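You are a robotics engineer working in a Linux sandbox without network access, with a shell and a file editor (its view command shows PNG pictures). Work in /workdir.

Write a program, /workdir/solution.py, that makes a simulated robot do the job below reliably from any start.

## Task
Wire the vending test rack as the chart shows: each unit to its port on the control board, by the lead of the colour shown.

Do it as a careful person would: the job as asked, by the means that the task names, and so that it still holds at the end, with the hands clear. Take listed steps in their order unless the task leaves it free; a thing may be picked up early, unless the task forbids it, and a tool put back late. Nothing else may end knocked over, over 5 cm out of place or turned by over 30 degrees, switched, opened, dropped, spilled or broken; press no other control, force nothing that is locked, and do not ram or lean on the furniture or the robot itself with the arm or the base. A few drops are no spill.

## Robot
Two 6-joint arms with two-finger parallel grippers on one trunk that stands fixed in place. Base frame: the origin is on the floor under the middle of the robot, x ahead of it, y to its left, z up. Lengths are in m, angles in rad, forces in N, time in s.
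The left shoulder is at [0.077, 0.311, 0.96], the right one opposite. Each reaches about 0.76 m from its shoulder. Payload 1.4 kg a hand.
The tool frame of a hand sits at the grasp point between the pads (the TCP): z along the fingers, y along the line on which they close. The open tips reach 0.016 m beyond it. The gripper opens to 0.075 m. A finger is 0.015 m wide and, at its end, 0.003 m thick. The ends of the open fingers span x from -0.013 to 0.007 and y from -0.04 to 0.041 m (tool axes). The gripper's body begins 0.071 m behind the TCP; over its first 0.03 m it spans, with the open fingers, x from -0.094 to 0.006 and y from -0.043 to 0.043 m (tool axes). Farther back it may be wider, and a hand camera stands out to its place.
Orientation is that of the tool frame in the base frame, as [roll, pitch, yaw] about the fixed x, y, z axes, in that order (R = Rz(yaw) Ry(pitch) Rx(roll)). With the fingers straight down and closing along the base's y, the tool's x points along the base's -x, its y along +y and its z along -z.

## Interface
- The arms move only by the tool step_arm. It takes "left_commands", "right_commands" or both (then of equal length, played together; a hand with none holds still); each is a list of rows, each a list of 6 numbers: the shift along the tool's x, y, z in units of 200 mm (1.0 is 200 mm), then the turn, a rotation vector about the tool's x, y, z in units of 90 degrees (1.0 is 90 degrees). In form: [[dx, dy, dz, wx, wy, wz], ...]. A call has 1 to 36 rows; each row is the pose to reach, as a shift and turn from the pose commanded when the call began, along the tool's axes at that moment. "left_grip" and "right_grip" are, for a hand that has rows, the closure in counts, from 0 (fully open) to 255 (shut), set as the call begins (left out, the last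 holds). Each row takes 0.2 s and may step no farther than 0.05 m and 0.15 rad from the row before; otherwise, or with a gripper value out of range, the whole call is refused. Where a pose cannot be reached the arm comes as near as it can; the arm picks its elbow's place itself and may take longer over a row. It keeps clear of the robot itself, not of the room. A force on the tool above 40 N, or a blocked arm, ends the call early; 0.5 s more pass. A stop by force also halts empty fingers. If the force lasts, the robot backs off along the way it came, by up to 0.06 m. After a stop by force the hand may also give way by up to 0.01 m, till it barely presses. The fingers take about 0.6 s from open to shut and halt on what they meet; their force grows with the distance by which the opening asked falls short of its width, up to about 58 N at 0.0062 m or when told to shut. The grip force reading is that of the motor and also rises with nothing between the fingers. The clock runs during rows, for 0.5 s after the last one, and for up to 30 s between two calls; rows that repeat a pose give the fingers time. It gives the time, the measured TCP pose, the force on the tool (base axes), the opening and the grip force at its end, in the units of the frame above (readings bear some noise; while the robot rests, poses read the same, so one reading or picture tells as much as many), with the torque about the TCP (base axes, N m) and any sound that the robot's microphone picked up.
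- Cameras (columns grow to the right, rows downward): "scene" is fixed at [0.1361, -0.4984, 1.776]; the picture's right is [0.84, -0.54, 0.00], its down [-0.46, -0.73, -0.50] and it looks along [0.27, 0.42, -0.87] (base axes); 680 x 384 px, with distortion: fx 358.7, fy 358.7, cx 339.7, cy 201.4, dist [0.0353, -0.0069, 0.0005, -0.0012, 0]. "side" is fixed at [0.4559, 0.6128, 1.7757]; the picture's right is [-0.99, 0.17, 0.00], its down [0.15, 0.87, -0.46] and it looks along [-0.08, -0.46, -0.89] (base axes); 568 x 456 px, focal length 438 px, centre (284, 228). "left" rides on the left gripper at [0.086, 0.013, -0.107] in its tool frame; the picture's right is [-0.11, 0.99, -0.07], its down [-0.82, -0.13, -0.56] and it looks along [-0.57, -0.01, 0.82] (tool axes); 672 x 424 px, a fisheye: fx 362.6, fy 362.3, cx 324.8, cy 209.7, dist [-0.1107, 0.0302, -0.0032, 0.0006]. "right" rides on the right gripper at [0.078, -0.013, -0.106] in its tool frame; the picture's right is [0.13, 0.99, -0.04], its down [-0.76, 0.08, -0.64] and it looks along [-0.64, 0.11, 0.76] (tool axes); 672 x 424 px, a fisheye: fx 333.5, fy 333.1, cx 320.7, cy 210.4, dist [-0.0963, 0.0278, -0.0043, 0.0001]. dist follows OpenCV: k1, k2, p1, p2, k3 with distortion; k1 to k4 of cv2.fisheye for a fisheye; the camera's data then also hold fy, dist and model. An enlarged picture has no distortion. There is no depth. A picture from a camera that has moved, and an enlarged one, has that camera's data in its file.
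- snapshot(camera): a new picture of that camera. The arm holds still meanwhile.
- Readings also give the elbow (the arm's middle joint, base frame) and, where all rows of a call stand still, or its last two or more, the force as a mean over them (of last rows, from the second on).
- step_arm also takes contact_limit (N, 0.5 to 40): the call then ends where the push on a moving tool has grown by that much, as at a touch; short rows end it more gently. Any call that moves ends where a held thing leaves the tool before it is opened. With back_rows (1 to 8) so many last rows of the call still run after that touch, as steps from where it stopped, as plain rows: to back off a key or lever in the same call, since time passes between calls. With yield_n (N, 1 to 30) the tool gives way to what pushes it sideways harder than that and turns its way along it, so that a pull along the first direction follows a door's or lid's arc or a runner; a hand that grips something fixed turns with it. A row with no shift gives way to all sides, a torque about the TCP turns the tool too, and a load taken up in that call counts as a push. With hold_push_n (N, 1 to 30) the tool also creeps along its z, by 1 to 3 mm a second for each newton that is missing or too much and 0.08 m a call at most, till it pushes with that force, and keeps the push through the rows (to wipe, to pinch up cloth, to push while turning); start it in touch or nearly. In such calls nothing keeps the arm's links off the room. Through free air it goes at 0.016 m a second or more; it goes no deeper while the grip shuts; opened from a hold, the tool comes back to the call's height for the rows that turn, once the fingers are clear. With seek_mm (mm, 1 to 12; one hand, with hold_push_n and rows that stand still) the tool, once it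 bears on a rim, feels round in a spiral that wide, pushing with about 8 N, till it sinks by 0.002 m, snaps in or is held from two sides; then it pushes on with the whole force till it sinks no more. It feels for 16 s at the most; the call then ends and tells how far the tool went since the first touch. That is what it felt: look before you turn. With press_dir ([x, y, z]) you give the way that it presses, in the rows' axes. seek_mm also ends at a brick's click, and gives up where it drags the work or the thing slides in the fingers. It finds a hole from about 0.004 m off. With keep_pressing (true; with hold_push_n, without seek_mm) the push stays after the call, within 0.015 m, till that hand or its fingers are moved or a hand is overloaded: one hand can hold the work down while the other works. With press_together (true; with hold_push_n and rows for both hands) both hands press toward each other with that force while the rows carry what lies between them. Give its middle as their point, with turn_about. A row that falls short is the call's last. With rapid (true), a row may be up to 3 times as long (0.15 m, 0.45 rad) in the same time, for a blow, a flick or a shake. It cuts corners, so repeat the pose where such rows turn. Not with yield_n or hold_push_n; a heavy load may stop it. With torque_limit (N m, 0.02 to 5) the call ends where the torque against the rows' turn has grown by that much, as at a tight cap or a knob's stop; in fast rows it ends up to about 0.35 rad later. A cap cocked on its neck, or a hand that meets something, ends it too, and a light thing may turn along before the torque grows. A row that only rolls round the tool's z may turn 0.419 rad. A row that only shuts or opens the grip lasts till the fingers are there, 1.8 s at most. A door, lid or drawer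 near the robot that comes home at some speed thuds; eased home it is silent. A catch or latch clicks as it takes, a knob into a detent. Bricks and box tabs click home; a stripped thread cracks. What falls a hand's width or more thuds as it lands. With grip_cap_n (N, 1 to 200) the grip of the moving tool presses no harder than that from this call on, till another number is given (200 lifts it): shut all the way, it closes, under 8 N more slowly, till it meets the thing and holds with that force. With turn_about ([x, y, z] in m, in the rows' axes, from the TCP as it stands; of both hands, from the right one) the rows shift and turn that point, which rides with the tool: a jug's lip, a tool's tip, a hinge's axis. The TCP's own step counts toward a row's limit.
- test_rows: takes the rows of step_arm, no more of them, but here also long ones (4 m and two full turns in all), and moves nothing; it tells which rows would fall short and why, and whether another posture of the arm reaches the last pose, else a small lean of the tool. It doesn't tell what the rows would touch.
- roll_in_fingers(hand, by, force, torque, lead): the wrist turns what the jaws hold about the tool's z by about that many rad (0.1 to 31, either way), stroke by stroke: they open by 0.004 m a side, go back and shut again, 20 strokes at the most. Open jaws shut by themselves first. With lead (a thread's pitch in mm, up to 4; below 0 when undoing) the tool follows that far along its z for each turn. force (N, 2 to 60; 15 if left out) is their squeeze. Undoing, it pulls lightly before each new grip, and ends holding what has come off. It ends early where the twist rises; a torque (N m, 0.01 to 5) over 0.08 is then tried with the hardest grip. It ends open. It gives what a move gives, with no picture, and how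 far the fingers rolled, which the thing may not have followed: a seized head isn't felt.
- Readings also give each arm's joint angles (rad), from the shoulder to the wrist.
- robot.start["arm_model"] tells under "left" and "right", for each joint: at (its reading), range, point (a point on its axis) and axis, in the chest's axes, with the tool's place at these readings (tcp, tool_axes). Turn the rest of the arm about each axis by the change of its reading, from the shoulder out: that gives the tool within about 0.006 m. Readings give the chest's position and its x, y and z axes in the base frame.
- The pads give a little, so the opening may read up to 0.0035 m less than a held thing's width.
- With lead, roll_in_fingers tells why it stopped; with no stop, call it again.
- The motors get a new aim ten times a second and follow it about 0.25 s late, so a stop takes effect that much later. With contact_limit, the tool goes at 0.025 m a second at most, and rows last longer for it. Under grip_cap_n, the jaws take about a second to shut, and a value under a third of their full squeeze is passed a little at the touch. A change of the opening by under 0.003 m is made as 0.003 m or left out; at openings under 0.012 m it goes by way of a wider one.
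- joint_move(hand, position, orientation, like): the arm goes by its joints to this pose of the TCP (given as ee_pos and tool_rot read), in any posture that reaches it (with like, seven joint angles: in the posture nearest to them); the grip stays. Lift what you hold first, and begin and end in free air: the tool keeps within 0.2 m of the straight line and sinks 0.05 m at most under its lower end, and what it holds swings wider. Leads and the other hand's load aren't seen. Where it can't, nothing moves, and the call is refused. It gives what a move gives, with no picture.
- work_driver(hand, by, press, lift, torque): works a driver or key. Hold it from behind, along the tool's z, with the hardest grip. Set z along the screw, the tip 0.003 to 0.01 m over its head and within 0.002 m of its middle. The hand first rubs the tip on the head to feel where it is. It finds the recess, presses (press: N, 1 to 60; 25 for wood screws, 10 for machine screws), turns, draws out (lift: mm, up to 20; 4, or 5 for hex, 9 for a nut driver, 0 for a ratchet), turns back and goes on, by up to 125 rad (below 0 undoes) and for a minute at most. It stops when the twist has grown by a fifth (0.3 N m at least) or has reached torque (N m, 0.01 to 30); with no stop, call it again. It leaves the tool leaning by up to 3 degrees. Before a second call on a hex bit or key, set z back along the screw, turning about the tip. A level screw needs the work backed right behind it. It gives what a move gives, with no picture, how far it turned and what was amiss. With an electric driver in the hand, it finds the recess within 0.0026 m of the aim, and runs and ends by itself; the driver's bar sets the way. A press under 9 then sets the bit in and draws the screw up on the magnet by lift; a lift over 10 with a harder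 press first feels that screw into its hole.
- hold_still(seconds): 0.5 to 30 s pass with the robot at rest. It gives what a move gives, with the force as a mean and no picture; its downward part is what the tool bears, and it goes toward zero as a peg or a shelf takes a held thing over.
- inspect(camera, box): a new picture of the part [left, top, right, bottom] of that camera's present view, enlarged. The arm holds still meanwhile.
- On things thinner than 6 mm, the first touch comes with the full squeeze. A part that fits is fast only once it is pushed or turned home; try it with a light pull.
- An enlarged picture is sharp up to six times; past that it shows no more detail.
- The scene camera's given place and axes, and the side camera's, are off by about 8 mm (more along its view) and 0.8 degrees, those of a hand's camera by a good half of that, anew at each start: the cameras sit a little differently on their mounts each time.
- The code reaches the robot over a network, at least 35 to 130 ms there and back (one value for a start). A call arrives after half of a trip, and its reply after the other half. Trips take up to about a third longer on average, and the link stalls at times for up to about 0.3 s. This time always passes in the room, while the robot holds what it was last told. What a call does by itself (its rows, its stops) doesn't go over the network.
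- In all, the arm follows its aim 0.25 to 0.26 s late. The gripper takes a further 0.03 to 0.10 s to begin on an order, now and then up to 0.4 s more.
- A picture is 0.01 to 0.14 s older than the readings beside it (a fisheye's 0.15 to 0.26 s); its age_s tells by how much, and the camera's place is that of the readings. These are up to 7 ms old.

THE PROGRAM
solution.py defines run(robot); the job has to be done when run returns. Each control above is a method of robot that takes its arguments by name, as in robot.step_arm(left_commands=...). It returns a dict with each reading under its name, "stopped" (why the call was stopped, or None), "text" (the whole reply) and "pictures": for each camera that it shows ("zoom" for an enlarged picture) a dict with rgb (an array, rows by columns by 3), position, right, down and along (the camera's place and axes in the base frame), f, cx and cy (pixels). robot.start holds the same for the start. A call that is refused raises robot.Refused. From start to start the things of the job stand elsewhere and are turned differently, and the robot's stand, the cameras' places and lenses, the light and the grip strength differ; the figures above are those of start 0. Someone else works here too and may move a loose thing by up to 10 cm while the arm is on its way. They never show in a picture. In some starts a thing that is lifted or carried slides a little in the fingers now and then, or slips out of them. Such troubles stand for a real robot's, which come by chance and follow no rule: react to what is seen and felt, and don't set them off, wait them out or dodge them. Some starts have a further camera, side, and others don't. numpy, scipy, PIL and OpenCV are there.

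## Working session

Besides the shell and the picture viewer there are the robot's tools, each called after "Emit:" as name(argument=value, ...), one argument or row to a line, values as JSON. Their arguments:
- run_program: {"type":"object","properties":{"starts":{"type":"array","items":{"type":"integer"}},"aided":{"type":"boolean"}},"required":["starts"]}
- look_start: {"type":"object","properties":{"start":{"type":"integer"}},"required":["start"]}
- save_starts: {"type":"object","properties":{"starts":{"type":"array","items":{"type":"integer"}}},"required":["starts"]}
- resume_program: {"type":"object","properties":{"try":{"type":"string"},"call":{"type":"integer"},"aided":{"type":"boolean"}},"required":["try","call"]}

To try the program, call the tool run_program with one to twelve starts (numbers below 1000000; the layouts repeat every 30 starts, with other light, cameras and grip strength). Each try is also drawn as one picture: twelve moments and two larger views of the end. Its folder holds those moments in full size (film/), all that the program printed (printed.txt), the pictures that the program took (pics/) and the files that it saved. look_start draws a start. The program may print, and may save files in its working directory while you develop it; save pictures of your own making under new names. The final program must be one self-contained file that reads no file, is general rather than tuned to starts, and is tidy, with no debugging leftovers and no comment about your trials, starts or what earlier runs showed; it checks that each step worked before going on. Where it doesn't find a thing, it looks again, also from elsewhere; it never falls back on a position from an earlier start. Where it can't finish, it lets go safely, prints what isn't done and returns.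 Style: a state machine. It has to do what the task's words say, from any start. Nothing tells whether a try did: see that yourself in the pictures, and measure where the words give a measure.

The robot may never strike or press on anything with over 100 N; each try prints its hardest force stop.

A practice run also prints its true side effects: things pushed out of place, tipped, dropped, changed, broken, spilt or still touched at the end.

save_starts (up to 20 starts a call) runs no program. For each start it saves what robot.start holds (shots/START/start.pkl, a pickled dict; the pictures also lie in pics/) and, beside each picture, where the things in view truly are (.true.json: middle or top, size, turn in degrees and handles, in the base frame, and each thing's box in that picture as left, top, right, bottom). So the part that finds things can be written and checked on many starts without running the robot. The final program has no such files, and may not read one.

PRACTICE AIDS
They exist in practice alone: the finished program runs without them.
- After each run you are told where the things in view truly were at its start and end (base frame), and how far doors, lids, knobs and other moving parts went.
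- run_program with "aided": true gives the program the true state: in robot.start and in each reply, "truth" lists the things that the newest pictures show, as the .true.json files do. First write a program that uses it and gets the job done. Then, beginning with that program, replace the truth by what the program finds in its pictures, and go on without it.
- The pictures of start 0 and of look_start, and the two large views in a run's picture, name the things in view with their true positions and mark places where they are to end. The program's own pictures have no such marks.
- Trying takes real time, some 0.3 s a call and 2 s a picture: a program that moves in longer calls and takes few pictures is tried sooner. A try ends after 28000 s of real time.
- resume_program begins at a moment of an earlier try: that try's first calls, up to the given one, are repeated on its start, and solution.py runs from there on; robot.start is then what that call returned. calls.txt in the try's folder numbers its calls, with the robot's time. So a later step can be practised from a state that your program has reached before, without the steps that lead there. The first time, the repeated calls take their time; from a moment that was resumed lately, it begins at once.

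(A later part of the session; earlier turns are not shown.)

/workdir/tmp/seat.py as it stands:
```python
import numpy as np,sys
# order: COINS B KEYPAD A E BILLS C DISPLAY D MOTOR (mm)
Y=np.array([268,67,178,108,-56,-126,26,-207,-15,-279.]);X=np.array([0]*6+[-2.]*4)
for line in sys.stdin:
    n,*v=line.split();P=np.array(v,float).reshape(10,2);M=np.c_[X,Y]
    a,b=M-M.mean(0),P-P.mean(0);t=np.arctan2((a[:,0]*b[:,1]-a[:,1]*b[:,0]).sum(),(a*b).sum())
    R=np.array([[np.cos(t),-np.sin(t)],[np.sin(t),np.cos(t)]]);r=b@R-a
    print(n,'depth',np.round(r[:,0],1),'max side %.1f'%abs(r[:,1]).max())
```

Emit:
run_program(
  starts=[397,398,399,400,401,402,403,404,405,406,407,408],
)

```text
start 397: the program ran to its end; ended at 593 s after 558 calls; force stops 0; side effects: none; picture: runs/082_start397/film.png
truly, at the start (base frame, m): yellow lead middle [0.607, 0.409, 0.735]; yellow plug middle [0.705, 0.366, 0.739], turned -133.0 degrees; yellow plug middle [0.658, 0.314, 0.739], turned -133.0 degrees; blue lead middle [0.36, 0.072, 0.735]; blue plug middle [0.443, 0.103, 0.739], turned -93.0 degrees; blue plug middle [0.44, 0.033, 0.739], turned -93.0 degrees; green lead middle [0.351, -0.054, 0.735]; green plug middle [0.437, -0.034, 0.739], turned -100.0 degrees; green plug middle [0.425, -0.103, 0.739], turned -100.0 degrees; white lead middle [0.41, -0.372, 0.735]; white plug middle [0.52, -0.401, 0.739], turned -123.0 degrees; white plug middle [0.482, -0.46, 0.739], turned -123.0 degrees; red lead middle [0.583, -0.551, 0.735]; red plug middle [0.701, -0.526, 0.739], turned -95.0 degrees; red plug middle [0.695, -0.596, 0.739], turned -95.0 degrees
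truly, at the end (base frame, m): yellow lead middle [0.412, 0.133, 0.754]; yellow plug middle [0.51, 0.223, 0.777], turned -95.0 degrees; yellow plug middle [0.488, 0.024, 0.777], turned -97.0 degrees; blue lead middle [0.416, 0.107, 0.767]; blue plug middle [0.5, 0.134, 0.777], turned -96.0 degrees; blue plug middle [0.492, 0.064, 0.777], turned -96.0 degrees; green lead middle [0.391, -0.125, 0.766]; green plug middle [0.475, -0.099, 0.777], turned -96.0 degrees; green plug middle [0.467, -0.169, 0.777], turned -96.0 degrees; white lead middle [0.381, -0.123, 0.753]; white plug middle [0.482, -0.017, 0.777], turned -95.0 degrees; white plug middle [0.457, -0.248, 0.777], turned -97.0 degrees; red lead middle [0.372, -0.179, 0.754]; red plug middle [0.476, -0.058, 0.777], turned -95.0 degrees; red plug middle [0.449, -0.32, 0.777], turned -96.0 degrees

start 398: the program ran to its end; ended at 898 s after 786 calls; force stops 0; side effects: none; picture: runs/082_start398/film.png
truly, at the start (base frame, m): yellow lead middle [0.696, 0.332, 0.742]; yellow plug middle [0.804, 0.328, 0.746], turned -111.0 degrees; yellow plug middle [0.779, 0.263, 0.746], turned -111.0 degrees; blue lead middle [0.425, 0.112, 0.742]; blue plug middle [0.507, 0.145, 0.746], turned -91.0 degrees; blue plug middle [0.506, 0.075, 0.746], turned -91.0 degrees; green lead middle [0.427, -0.12, 0.742]; green plug middle [0.509, -0.086, 0.746], turned -91.0 degrees; green plug middle [0.508, -0.156, 0.746], turned -91.0 degrees; white lead middle [0.683, -0.268, 0.742]; white plug middle [0.789, -0.227, 0.746], turned -87.0 degrees; white plug middle [0.793, -0.297, 0.746], turned -87.0 degrees; red lead middle [0.645, -0.52, 0.739]; red plug middle [0.748, -0.458, 0.746],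 turned -75.0 degrees; red plug middle [0.766, -0.525, 0.746], turned -75.0 degrees
truly, at the end (base frame, m): yellow lead middle [0.459, 0.188, 0.759]; yellow plug middle [0.547, 0.286, 0.784], turned -89.0 degrees; yellow plug middle [0.544, 0.086, 0.784], turned -93.0 degrees; blue lead middle [0.465, 0.162, 0.773]; blue plug middle [0.546, 0.196, 0.784], turned -91.0 degrees; blue plug middle [0.544, 0.126, 0.784], turned -90.0 degrees; green lead middle [0.46, -0.071, 0.773]; green plug middle [0.541, -0.038, 0.784], turned -91.0 degrees; green plug middle [0.54, -0.108, 0.784], turned -91.0 degrees; white lead middle [0.455, -0.058, 0.762]; white plug middle [0.541, 0.044, 0.784], turned -91.0 degrees; white plug middle [0.537, -0.189, 0.784], turned -90.0 degrees; red lead middle [0.446, -0.126, 0.761]; red plug middle [0.54, 0.003, 0.784], turned -90.0 degrees; red plug middle [0.536, -0.261, 0.784], turned -91.0 degrees

start 399: the program ran to its end; ended at 731 s after 670 calls; force stops 0; side effects: none; picture: runs/082_start399/film.png
truly, at the start (base frame, m): yellow lead middle [0.638, 0.387, 0.739]; yellow plug middle [0.744, 0.366, 0.743], turned -120.0 degrees; yellow plug middle [0.709, 0.305, 0.744], turned -120.0 degrees; blue lead middle [0.409, 0.157, 0.739]; blue plug middle [0.495, 0.177, 0.743], turned -100.0 degrees; blue plug middle [0.483, 0.108, 0.743], turned -100.0 degrees; green lead middle [0.395, -0.138, 0.739]; green plug middle [0.457, -0.075, 0.743], turned -68.0 degrees; green plug middle [0.483, -0.14, 0.743], turned -68.0 degrees; white lead middle [0.578, -0.348, 0.739]; white plug middle [0.687, -0.306, 0.743], turned -79.0 degrees; white plug middle [0.683, -0.361, 0.743], turned -82.0 degrees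; red lead middle [0.585, -0.441, 0.739]; red plug middle [0.705, -0.439, 0.743], turned -101.0 degrees; red plug middle [0.688, -0.505, 0.743], turned -106.0 degrees
truly, at the end (base frame, m): yellow lead middle [0.455, 0.227, 0.769]; yellow plug middle [0.537, 0.118, 0.781], turned -93.0 degrees; yellow plug middle [0.543, 0.318, 0.781], turned 90.0 degrees; blue lead middle [0.461, 0.197, 0.765]; blue plug middle [0.541, 0.229, 0.781], turned -92.0 degrees; blue plug middle [0.538, 0.159, 0.781], turned -93.0 degrees; green lead middle [0.451, -0.038, 0.771]; green plug middle [0.533, -0.005, 0.781], turned -92.0 degrees; green plug middle [0.531, -0.076, 0.781], turned -92.0 degrees; white lead middle [0.441, -0.037, 0.758]; white plug middle [0.534, 0.076, 0.781], turned -90.0 degrees; white plug middle [0.527, -0.156, 0.781], turned -93.0 degrees; red lead middle [0.436, -0.093, 0.759]; red plug middle [0.533, 0.035, 0.781], turned -91.0 degrees; red plug middle [0.523, -0.228, 0.781], turned -92.0 degrees

start 400: the program ran to its end; ended at 701 s after 651 calls; force stops 0; side effects: none; picture: runs/082_start400/film.png
truly, at the start (base frame, m): yellow lead middle [0.515, 0.428, 0.747]; yellow plug middle [0.623, 0.438, 0.751], turned -104.0 degrees; yellow plug middle [0.606, 0.37, 0.751], turned -104.0 degrees; blue lead middle [0.331, 0.155, 0.747]; blue plug middle [0.411, 0.194, 0.751], turned -87.0 degrees; blue plug middle [0.414, 0.124, 0.751], turned -87.0 degrees; green lead middle [0.351, -0.072, 0.747]; green plug middle [0.43, -0.033, 0.751], turned -87.0 degrees; green plug middle [0.434, -0.102, 0.751], turned -87.0 degrees; white lead middle [0.634, -0.291, 0.747]; white plug middle [0.739, -0.248, 0.751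], turned -85.0 degrees; white plug middle [0.745, -0.317, 0.751], turned -85.0 degrees; red lead middle [0.64, -0.5, 0.745]; red plug middle [0.734, -0.425, 0.751], turned -68.0 degrees; red plug middle [0.761, -0.489, 0.751], turned -68.0 degrees; vending test rack middle [0.524, 0.032, 0.807], turned -85.0 degrees
truly, at the end (base frame, m): yellow lead middle [0.362, 0.186, 0.766]; yellow plug middle [0.44, 0.292, 0.789], turned -84.0 degrees; yellow plug middle [0.457, 0.093, 0.789], turned -86.0 degrees; blue lead middle [0.371, 0.161, 0.779]; blue plug middle [0.448, 0.203, 0.789], turned -85.0 degrees; blue plug middle [0.454, 0.134, 0.789], turned -85.0 degrees; green lead middle [0.391, -0.071, 0.778]; green plug middle [0.468, -0.03, 0.789], turned -86.0 degrees; green plug middle [0.475, -0.1, 0.789], turned -85.0 degrees; white lead middle [0.382, -0.069, 0.765]; white plug middle [0.459, 0.051, 0.789], turned -84.0 degrees; white plug middle [0.48, -0.18, 0.789], turned -86.0 degrees; red lead middle [0.383, -0.129, 0.766]; red plug middle [0.463, 0.011, 0.789], turned -84.0 degrees; red plug middle [0.486, -0.252, 0.789], turned -85.0 degrees

start 401: the program ran to its end; ended at 712 s after 677 calls; force stops 0; side effects: none; picture: runs/082_start401/film.png
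truly, at the start (base frame, m): yellow lead middle [0.599, 0.347, 0.749]; yellow plug middle [0.68, 0.347, 0.753], turned -91.0 degrees; yellow plug middle [0.679, 0.277, 0.753], turned -91.0 degrees; blue lead middle [0.36, 0.035, 0.749]; blue plug middle [0.439, 0.074, 0.753], turned -87.0 degrees; blue plug middle [0.442, 0.004, 0.753], turned -87.0 degrees; green lead middle [0.356, -0.13, 0.749]; green plug middle [0.438, -0.097, 0.753], turned -91.0 degrees; green plug middle [0.436, -0.167, 0.753], turned -91.0 degrees; white lead middle [0.631, -0.279, 0.749]; white plug middle [0.745, -0.282, 0.753], turned -109.0 degrees; white plug middle [0.721, -0.348, 0.753], turned -110.0 degrees; red lead middle [0.614, -0.535, 0.748]; red plug middle [0.698, -0.449, 0.753], turned -61.0 degrees; red plug middle [0.732, -0.51, 0.753], turned -61.0 degrees; vending test rack middle [0.561, 0.005, 0.809], turned -95.0 degrees
truly, at the end (base frame, m): yellow lead middle [0.44, 0.196, 0.777]; yellow plug middle [0.523, 0.276, 0.791], turned -93.0 degrees; yellow plug middle [0.506, 0.077, 0.791], turned -96.0 degrees; blue lead middle [0.434, 0.159, 0.776]; blue plug middle [0.516, 0.187, 0.791], turned -95.0 degrees; blue plug middle [0.509, 0.117, 0.791], turned -95.0 degrees; green lead middle [0.411, -0.074, 0.781]; green plug middle [0.494, -0.046, 0.791], turned -95.0 degrees; green plug middle [0.488, -0.116, 0.791], turned -95.0 degrees; white lead middle [0.403, -0.065, 0.769]; white plug middle [0.5, 0.035, 0.791], turned -95.0 degrees; white plug middle [0.478, -0.196, 0.791], turned -95.0 degrees; red lead middle [0.394, -0.127, 0.768]; red plug middle [0.497, -0.005, 0.791], turned -94.0 degrees; red plug middle [0.473, -0.268, 0.791], turned -95.0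 degrees

start 402: the program ran to its end; ended at 578 s after 532 calls; force stops 0; side effects: none; picture: runs/082_start402/film.png
truly, at the start (base frame, m): yellow lead middle [0.462, 0.461, 0.746]; yellow plug middle [0.563, 0.499, 0.75], turned -89.0 degrees; yellow plug middle [0.565, 0.429, 0.75], turned -89.0 degrees; blue lead middle [0.304, 0.174, 0.746]; blue plug middle [0.38, 0.218, 0.75], turned -83.0 degrees; blue plug middle [0.389, 0.148, 0.75], turned -83.0 degrees; green lead middle [0.31, -0.045, 0.746]; green plug middle [0.389, -0.005, 0.75], turned -87.0 degrees; green plug middle [0.393, -0.075, 0.75], turned -87.0 degrees; white lead middle [0.561, -0.24, 0.746]; white plug middle [0.645, -0.157, 0.75], turned -99.0 degrees; white plug middle [0.634, -0.226, 0.75], turned -99.0 degrees; red lead middle [0.59, -0.416, 0.746]; red plug middle [0.699, -0.365, 0.75], turned -82.0 degrees; red plug middle [0.71, -0.434, 0.75], turned -82.0 degrees; vending test rack middle [0.494, 0.082, 0.806], turned -86.0 degrees
truly, at the end (base frame, m): yellow lead middle [0.335, 0.24, 0.766]; yellow plug middle [0.416, 0.345, 0.788], turned -85.0 degrees; yellow plug middle [0.428, 0.145, 0.788], turned -88.0 degrees; blue lead middle [0.343, 0.215, 0.778]; blue plug middle [0.42, 0.255, 0.788], turned -87.0 degrees; blue plug middle [0.426, 0.185, 0.788], turned -86.0 degrees; green lead middle [0.36, -0.019, 0.769]; green plug middle [0.436, 0.022, 0.788], turned -86.0 degrees; green plug middle [0.441, -0.048, 0.788], turned -86.0 degrees; white lead middle [0.357, -0.032, 0.768]; white plug middle [0.429, 0.103, 0.788], turned -86.0 degrees; white plug middle [0.444, -0.129, 0.788], turned -87.0 degrees; red lead middle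 [0.348, -0.073, 0.766]; red plug middle [0.431, 0.062, 0.788], turned -86.0 degrees; red plug middle [0.448, -0.201, 0.788], turned -86.0 degrees

start 403: the program ran to its end; ended at 623 s after 570 calls; force stops 0; side effects: none; picture: runs/082_start403/film.png
truly, at the start (base frame, m): yellow lead middle [0.63, 0.371, 0.747]; yellow plug middle [0.724, 0.424, 0.751], turned -80.0 degrees; yellow plug middle [0.736, 0.355, 0.751], turned -80.0 degrees; blue lead middle [0.33, 0.099, 0.747]; blue plug middle [0.411, 0.135, 0.751], turned -90.0 degrees; blue plug middle [0.411, 0.065, 0.751], turned -90.0 degrees; green lead middle [0.335, -0.109, 0.747]; green plug middle [0.416, -0.073, 0.751], turned -89.0 degrees; green plug middle [0.417, -0.143, 0.751], turned -89.0 degrees; white lead middle [0.548, -0.301, 0.747]; white plug middle [0.659, -0.275, 0.751], turned -95.0 degrees; white plug middle [0.653, -0.345, 0.751], turned -95.0 degrees; red lead middle [0.638, -0.484, 0.747]; red plug middle [0.719, -0.395, 0.751], turned -59.0 degrees; red plug middle [0.755, -0.454, 0.751], turned -59.0 degrees
truly, at the end (base frame, m): yellow lead middle [0.385, 0.205, 0.766]; yellow plug middle [0.471, 0.305, 0.789], turned -87.0 degrees; yellow plug middle [0.472, 0.105, 0.789], turned -91.0 degrees; blue lead middle [0.392, 0.18, 0.779]; blue plug middle [0.472, 0.216, 0.789], turned -90.0 degrees; blue plug middle [0.473, 0.146, 0.789], turned -90.0 degrees; green lead middle [0.392, -0.053, 0.779]; green plug middle [0.473, -0.018, 0.789], turned -90.0 degrees; green plug middle [0.473, -0.088, 0.789], turned -90.0 degrees; white lead middle [0.386, -0.052, 0.766]; white plug middle [0.471, 0.063, 0.789], turned -88.0 degrees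; white plug middle [0.472, -0.169, 0.789], turned -92.0 degrees; red lead middle [0.378, -0.108, 0.773]; red plug middle [0.472, 0.023, 0.789], turned -89.0 degrees; red plug middle [0.472, -0.241, 0.789], turned -89.0 degrees

start 404: the program ran to its end; ended at 685 s after 626 calls; force stops 0; side effects: none; picture: runs/082_start404/film.png
truly, at the start (base frame, m): yellow lead middle [0.502, 0.372, 0.742]; yellow plug middle [0.577, 0.45, 0.746], turned -62.0 degrees; yellow plug middle [0.609, 0.388, 0.746], turned -62.0 degrees; blue lead middle [0.328, 0.125, 0.742]; blue plug middle [0.408, 0.161, 0.746], turned -89.0 degrees; blue plug middle [0.409, 0.091, 0.746], turned -89.0 degrees; green lead middle [0.329, -0.066, 0.742]; green plug middle [0.409, -0.027, 0.746], turned -87.0 degrees; green plug middle [0.412, -0.097, 0.746], turned -87.0 degrees; white lead middle [0.618, -0.308, 0.742]; white plug middle [0.731, -0.302, 0.746], turned -105.0 degrees; white plug middle [0.713, -0.369, 0.746], turned -105.0 degrees; red lead middle [0.556, -0.517, 0.733]; red plug middle [0.65, -0.446, 0.746], turned -68.0 degrees; red plug middle [0.677, -0.51, 0.746], turned -68.0 degrees
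truly, at the end (base frame, m): yellow lead middle [0.384, 0.175, 0.762]; yellow plug middle [0.469, 0.279, 0.784], turned -87.0 degrees; yellow plug middle [0.471, 0.08, 0.784], turned -91.0 degrees; blue lead middle [0.389, 0.155, 0.774]; blue plug middle [0.47, 0.19, 0.784], turned -90.0 degrees; blue plug middle [0.469, 0.12, 0.784], turned -90.0 degrees; green lead middle [0.391, -0.079, 0.773]; green plug middle [0.472, -0.044, 0.784], turned -90.0 degrees; green plug middle [0.472, -0.114, 0.784], turned -89.0 degrees; white lead middle [0.381, -0.075, 0.762]; white plug middle [0.469, 0.038, 0.784], turned -88.0 degrees; white plug middle [0.471, -0.195, 0.784], turned -90.0 degrees; red lead middle [0.379, -0.134, 0.761]; red plug middle [0.47, -0.003, 0.784], turned -89.0 degrees; red plug middle [0.472, -0.267, 0.784], turned -89.0 degrees

start 405: the program ran to its end; ended at 576 s after 528 calls; force stops 0; side effects: none; picture: runs/082_start405/film.png
truly, at the start (base frame, m): yellow lead middle [0.562, 0.346, 0.735]; yellow plug middle [0.628, 0.431, 0.739], turned -57.0 degrees; yellow plug middle [0.666, 0.373, 0.739], turned -57.0 degrees; blue lead middle [0.312, 0.168, 0.735]; blue plug middle [0.398, 0.189, 0.739], turned -100.0 degrees; blue plug middle [0.386, 0.12, 0.739], turned -100.0 degrees; green lead middle [0.331, -0.028, 0.735]; green plug middle [0.419, -0.023, 0.739], turned -110.0 degrees; green plug middle [0.396, -0.089, 0.739], turned -110.0 degrees; white lead middle [0.627, -0.281, 0.737]; white plug middle [0.739, -0.242, 0.739], turned -98.0 degrees; white plug middle [0.73, -0.312, 0.739], turned -98.0 degrees; red lead middle [0.594, -0.343, 0.735]; red plug middle [0.713, -0.364, 0.739],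 turned -117.0 degrees; red plug middle [0.682, -0.427, 0.739], turned -117.0 degrees; vending test rack middle [0.521, 0.058, 0.795], turned -83.0 degrees
truly, at the end (base frame, m): yellow lead middle [0.354, 0.206, 0.754]; yellow plug middle [0.428, 0.314, 0.777], turned -81.0 degrees; yellow plug middle [0.453, 0.116, 0.777], turned -84.0 degrees; blue lead middle [0.363, 0.181, 0.767]; blue plug middle [0.439, 0.226, 0.777], turned -83.0 degrees; blue plug middle [0.447, 0.156, 0.777], turned -83.0 degrees; green lead middle [0.392, -0.051, 0.767]; green plug middle [0.468, -0.006, 0.777], turned -83.0 degrees; green plug middle [0.476, -0.076, 0.777], turned -83.0 degrees; white lead middle [0.384, -0.055, 0.753]; white plug middle [0.456, 0.074, 0.777], turned -82.0 degrees; white plug middle [0.485, -0.156, 0.777], turned -84.0 degrees; red lead middle [0.386, -0.108, 0.755]; red plug middle [0.461, 0.034, 0.777], turned -83.0 degrees; red plug middle [0.494, -0.228, 0.777], turned -83.0 degrees

start 406: the program ran to its end; ended at 594 s after 534 calls; force stops 0; side effects: none; picture: runs/082_start406/film.png
truly, at the start (base frame, m): yellow lead middle [0.501, 0.358, 0.736]; yellow plug middle [0.6, 0.404, 0.74], turned -84.0 degrees; yellow plug middle [0.607, 0.334, 0.74], turned -84.0 degrees; blue lead middle [0.338, 0.074, 0.736]; blue plug middle [0.422, 0.102, 0.74], turned -95.0 degrees; blue plug middle [0.416, 0.032, 0.74], turned -95.0 degrees; green lead middle [0.321, -0.118, 0.736]; green plug middle [0.404, -0.085, 0.74], turned -92.0 degrees; green plug middle [0.402, -0.155, 0.74], turned -92.0 degrees; white lead middle [0.567, -0.352, 0.736]; white plug middle [0.67, -0.304, 0.74], turned -83.0 degrees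; white plug middle [0.679, -0.373, 0.74], turned -83.0 degrees; red lead middle [0.569, -0.536, 0.736]; red plug middle [0.686, -0.503, 0.74], turned -91.0 degrees; red plug middle [0.684, -0.573, 0.74], turned -91.0 degrees
truly, at the end (base frame, m): yellow lead middle [0.385, 0.163, 0.755]; yellow plug middle [0.482, 0.254, 0.778], turned -94.0 degrees; yellow plug middle [0.461, 0.055, 0.778], turned -97.0 degrees; blue lead middle [0.389, 0.138, 0.767]; blue plug middle [0.473, 0.165, 0.778], turned -96.0 degrees; blue plug middle [0.466, 0.095, 0.778], turned -96.0 degrees; green lead middle [0.365, -0.094, 0.767]; green plug middle [0.448, -0.068, 0.778], turned -97.0 degrees; green plug middle [0.442, -0.137, 0.778], turned -97.0 degrees; white lead middle [0.357, -0.093, 0.753]; white plug middle [0.456, 0.013, 0.778], turned -95.0 degrees; white plug middle [0.432, -0.218, 0.778], turned -96.0 degrees; red lead middle [0.346, -0.149, 0.756]; red plug middle [0.451, -0.027, 0.778], turned -95.0 degrees; red plug middle [0.424, -0.29, 0.778], turned -95.0 degrees

start 407: the program ran to its end; ended at 548 s after 512 calls; force stops 0; side effects: none; picture: runs/082_start407/film.png
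truly, at the start (base frame, m): yellow lead middle [0.489, 0.336, 0.752]; yellow plug middle [0.589, 0.376, 0.756], turned -87.0 degrees; yellow plug middle [0.593, 0.306, 0.756], turned -87.0 degrees; blue lead middle [0.38, 0.121, 0.752]; blue plug middle [0.467, 0.135, 0.756], turned -104.0 degrees; blue plug middle [0.45, 0.067, 0.756], turned -104.0 degrees; green lead middle [0.343, -0.187, 0.752]; green plug middle [0.428, -0.161, 0.756], turned -97.0 degrees; green plug middle [0.42, -0.231, 0.756], turned -97.0 degrees; white lead middle [0.609, -0.44, 0.752]; white plug middle [0.686, -0.356, 0.756], turned -61.0 degrees; white plug middle [0.72, -0.418, 0.756], turned -61.0 degrees; red lead middle [0.52, -0.539, 0.751]; red plug middle [0.64, -0.527, 0.756], turned -101.0 degrees; red plug middle [0.627, -0.595, 0.756], turned -101.0 degrees
truly, at the end (base frame, m): yellow lead middle [0.424, 0.125, 0.771]; yellow plug middle [0.514, 0.221, 0.794], turned -91.0 degrees; yellow plug middle [0.507, 0.021, 0.794], turned -93.0 degrees; blue lead middle [0.43, 0.1, 0.784]; blue plug middle [0.511, 0.132, 0.794], turned -92.0 degrees; blue plug middle [0.509, 0.062, 0.794], turned -92.0 degrees; green lead middle [0.42, -0.134, 0.783]; green plug middle [0.503, -0.102, 0.794], turned -93.0 degrees; green plug middle [0.499, -0.172, 0.794], turned -92.0 degrees; white lead middle [0.41, -0.133, 0.77]; white plug middle [0.503, -0.021, 0.794], turned -90.0 degrees; white plug middle [0.495, -0.253, 0.794], turned -93.0 degrees; red lead middle [0.405, -0.189, 0.772]; red plug middle [0.502, -0.061, 0.794], turned -92.0 degrees; red plug middle [0.492, -0.325, 0.794], turned -92.0 degrees

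start 408: the program ran to its end; ended at 573 s after 534 calls; force stops 0; side effects: none; picture: runs/082_start408/film.png
truly, at the start (base frame, m): yellow lead middle [0.607, 0.38, 0.736]; yellow plug middle [0.702, 0.402, 0.74], turned -84.0 degrees; yellow plug middle [0.71, 0.333, 0.74], turned -84.0 degrees; blue lead middle [0.37, 0.15, 0.736]; blue plug middle [0.454, 0.175, 0.74], turned -97.0 degrees; blue plug middle [0.446, 0.106, 0.74], turned -97.0 degrees; green lead middle [0.34, -0.096, 0.736]; green plug middle [0.422, -0.063, 0.74], turned -91.0 degrees; green plug middle [0.42, -0.133, 0.74], turned -91.0 degrees; white lead middle [0.497, -0.342, 0.736]; white plug middle [0.61, -0.326, 0.74], turned -100.0 degrees; white plug middle [0.597, -0.395, 0.74], turned -100.0 degrees; red lead middle [0.569, -0.485, 0.736]; red plug middle [0.675, -0.427, 0.74], turned -78.0 degrees; red plug middle [0.689, -0.496, 0.74], turned -78.0 degrees
truly, at the end (base frame, m): yellow lead middle [0.424, 0.238, 0.756]; yellow plug middle [0.521, 0.315, 0.778], turned -97.0 degrees; yellow plug middle [0.492, 0.117, 0.778], turned -99.0 degrees; blue lead middle [0.423, 0.203, 0.768]; blue plug middle [0.507, 0.227, 0.778], turned -98.0 degrees; blue plug middle [0.498, 0.157, 0.778], turned -98.0 degrees; green lead middle [0.389, -0.028, 0.768]; green plug middle [0.474, -0.005, 0.778], turned -99.0 degrees; green plug middle [0.463, -0.075, 0.778], turned -98.0 degrees; white lead middle [0.379, -0.026, 0.755]; white plug middle [0.484, 0.076, 0.778], turned -98.0 degrees; white plug middle [0.45, -0.154, 0.778], turned -99.0 degrees; red lead middle [0.367, -0.08, 0.756]; red plug middle [0.478, 0.036, 0.778], turned -98.0 degrees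; red plug middle [0.438, -0.225, 0.779], turned -98.0 degrees
```

```bash
cd /workdir; cmp solution.py dev/core_082.py && echo same; for d in runs/082_*; do echo "$d printed: [$(cat $d/printed.txt)]"; done; python tmp/seat.py <<'E'
397 510 223 488 24 500 134 492 64 475 -99 467 -169 482 -17 457 -248 476 -58 449 -320
398 547 286 544 86 546 196 544 126 541 -38 540 -108 541 44 537 -189 540 3 536 -261
399 543 318 537 118 541 229 538 159 533 -5 531 -76 534 76 527 -156 533 35 523 -228
400 440 292 457 93 448 203 454 134 468 -30 475 -100 459 51 480 -180 463 11 486 -252
401 523 276 506 77 516 187 509 117 494 -46 488 -116 500 35 478 -196 497 -5 473 -268
402 416 345 428 145 420 255 426 185 436 22 441 -48 429 103 444 -129 431 62 448 -201
403 471 305 472 105 472 216 473 146 473 -18 473 -88 471 63 472 -169 472 23 472 -241
404 469 279 471 80 470 190 469 120 472 -44 472 -114 469 38 471 -195 470 -3 472 -267
405 428 314 453 116 439 226 447 156 468 -6 476 -76 456 74 485 -156 461 34 494 -228
406 482 254 461 55 473 165 466 95 448 -68 442 -137 456 13 432 -218 451 -27 424 -290
407 514 221 507 21 511 132 509 62 503 -102 499 -172 503 -21 495 -253 502 -61 492 -325
408 521 315 492 117 507 227 498 157 474 -5 463 -75 484 76 450 -154 478 36 438 -225
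E
python - <<'E'
import cv2,glob,numpy as np
ims=[]
for d in sorted(glob.glob('runs/082_*')):
    im=cv2.resize(cv2.imread(sorted(glob.glob(d+'/film/*'))[-1]),(600,339));cv2.putText(im,d[-3:],(5,25),0,.8,(0,255,255),2);ims.append(im)
cv2.imwrite('tmp/m.png',np.vstack([np.hstack(ims[k:k+3]) for k in range(0,12,3)]))
E
```

```text
same
runs/082_start397 printed: []
runs/082_start398 printed: []
runs/082_start399 printed: []
runs/082_start400 printed: []
runs/082_start401 printed: []
runs/082_start402 printed: []
runs/082_start403 printed: []
runs/082_start404 printed: []
runs/082_start405 printed: []
runs/082_start406 printed: []
runs/082_start407 printed: []
runs/082_start408 printed: []
397 depth [ 0.4 -0.   0.1 -0.4  0.3 -0.2  0.4  0.4 -1.2  0.2] max side 0.7
398 depth [-0.1  0.4  0.5 -0.3 -0.5 -0.3  0.1  0.1 -0.2  0.3] max side 0.9
399 depth [-0.5 -0.1  0.4 -0.4 -0.1  0.1  0.3  0.7  0.6 -1. ] max side 0.6
400 depth [ 0.1 -0.5  0.2  0.1 -0.4  0.4 -0.2  0.3  0.2 -0.1] max side 0.8
401 depth [-0.6  0.4  0.4 -0.2 -0.5 -0.2  0.2 -0.9  0.8  0.6] max side 0.7
402 depth [ 0.7 -0.1 -1.1  0.4 -0.   0.5  0.2  0.3 -0.5 -0.3] max side 0.6
403 depth [-0.6 -0.5 -0.   0.7 -0.2 -0.5  0.2  0.1  1.  -0.3] max side 0.8
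404 depth [ 0.2  0.4  0.4 -1.3  0.2 -0.4 -0.  -0.2  0.6  0.2] max side 1.0
405 depth [ 0.2  0.3  0.1 -0.6  0.  -0.7  0.1  0.3  0.1  0.2] max side 1.0
406 depth [-0.  -0.6  0.1  0.3 -0.9  0.1  0.7  0.5 -0.1 -0.1] max side 0.7
407 depth [-0.3  0.1 -0.   0.6  0.6 -0.8 -0.4  0.2  0.1 -0.1] max side 0.8
408 depth [-0.1  0.3 -1.   0.3  0.4 -0.2  0.4  0.5  0.3 -0.9] max side 0.7
```

View /workdir/tmp/m.png

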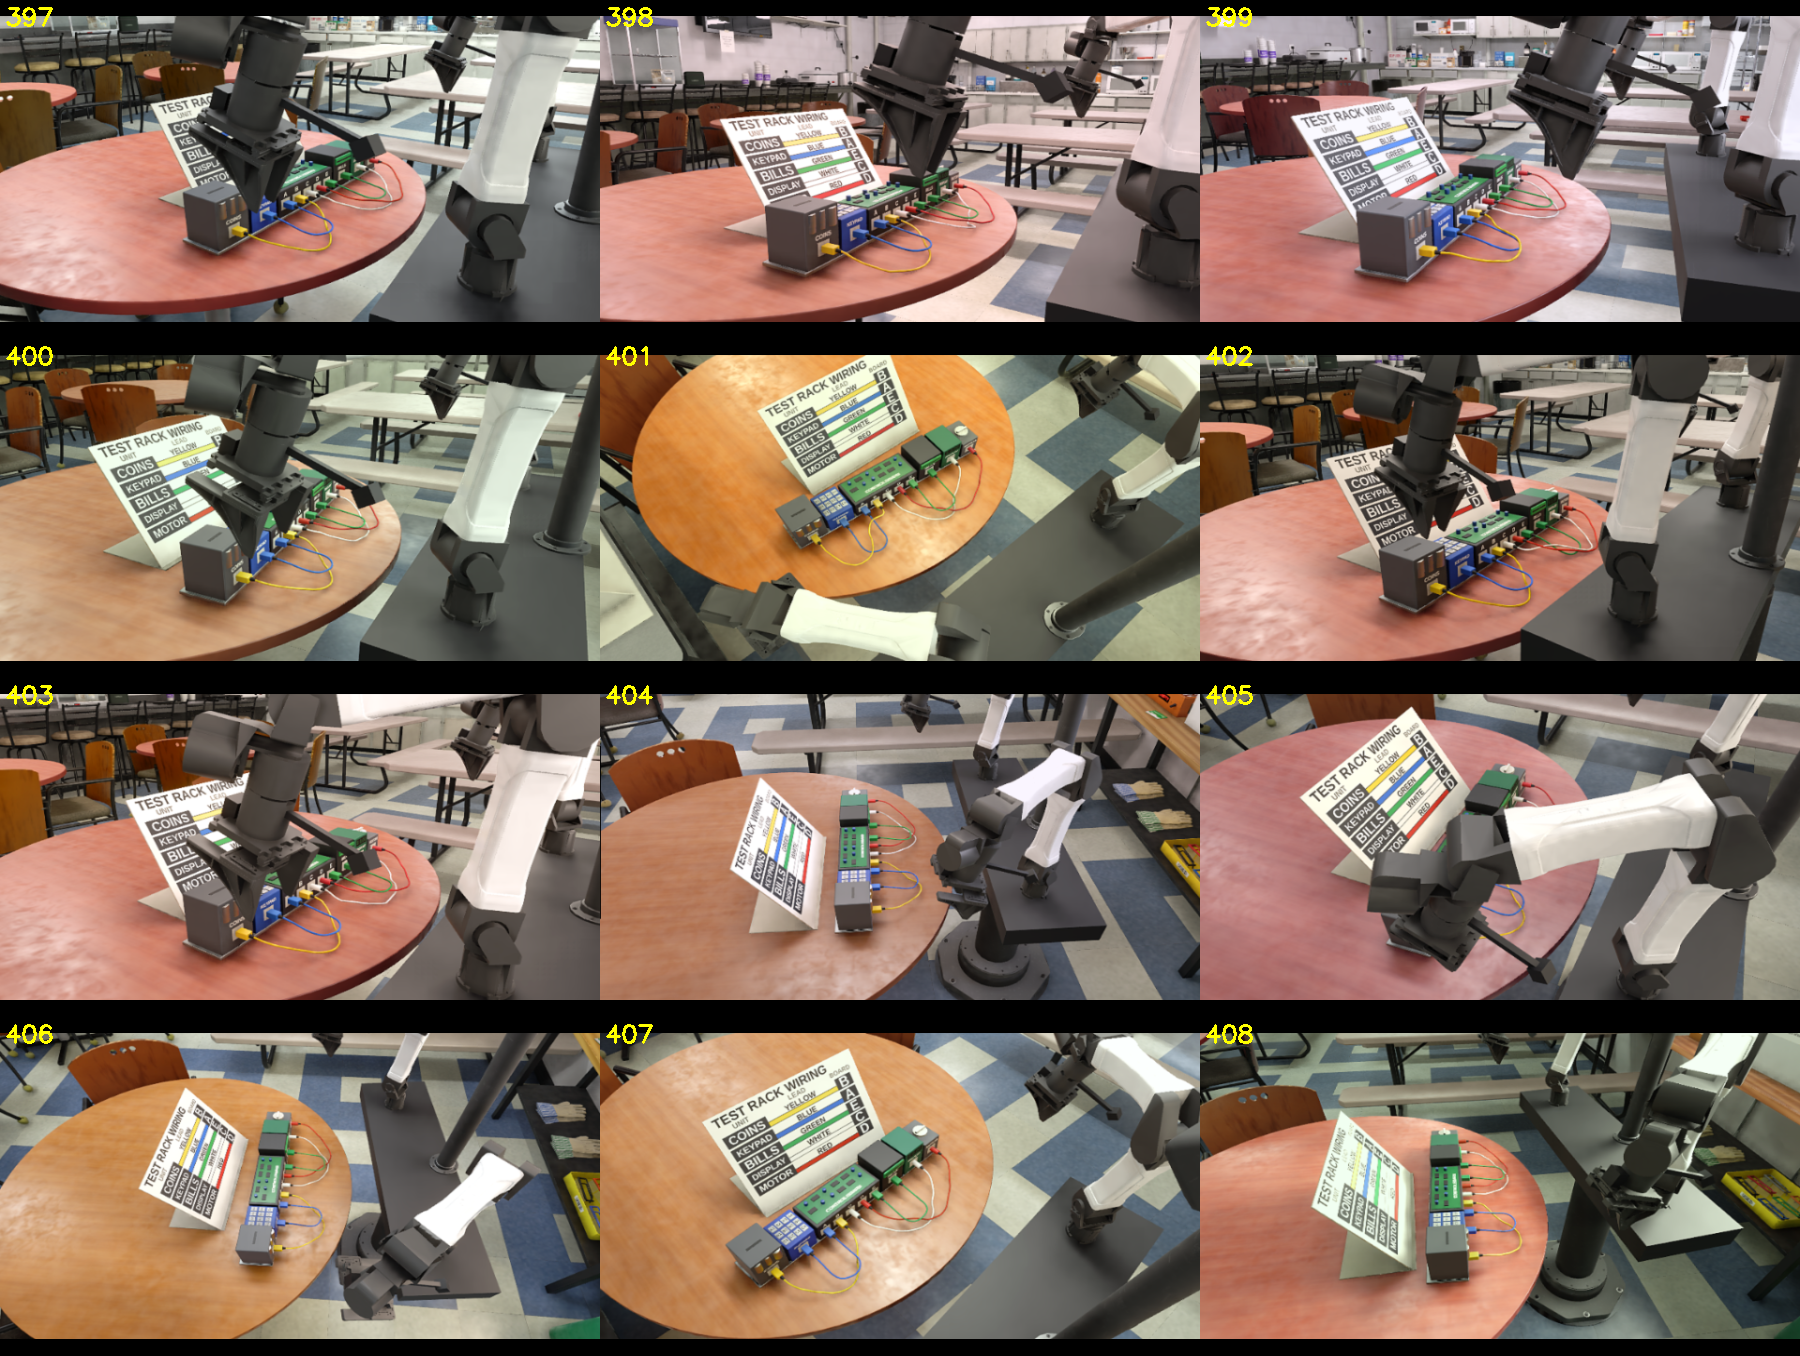

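```bash
cd /workdir && rm -rf runs/082_*/pics
```

```text
(no output)
```

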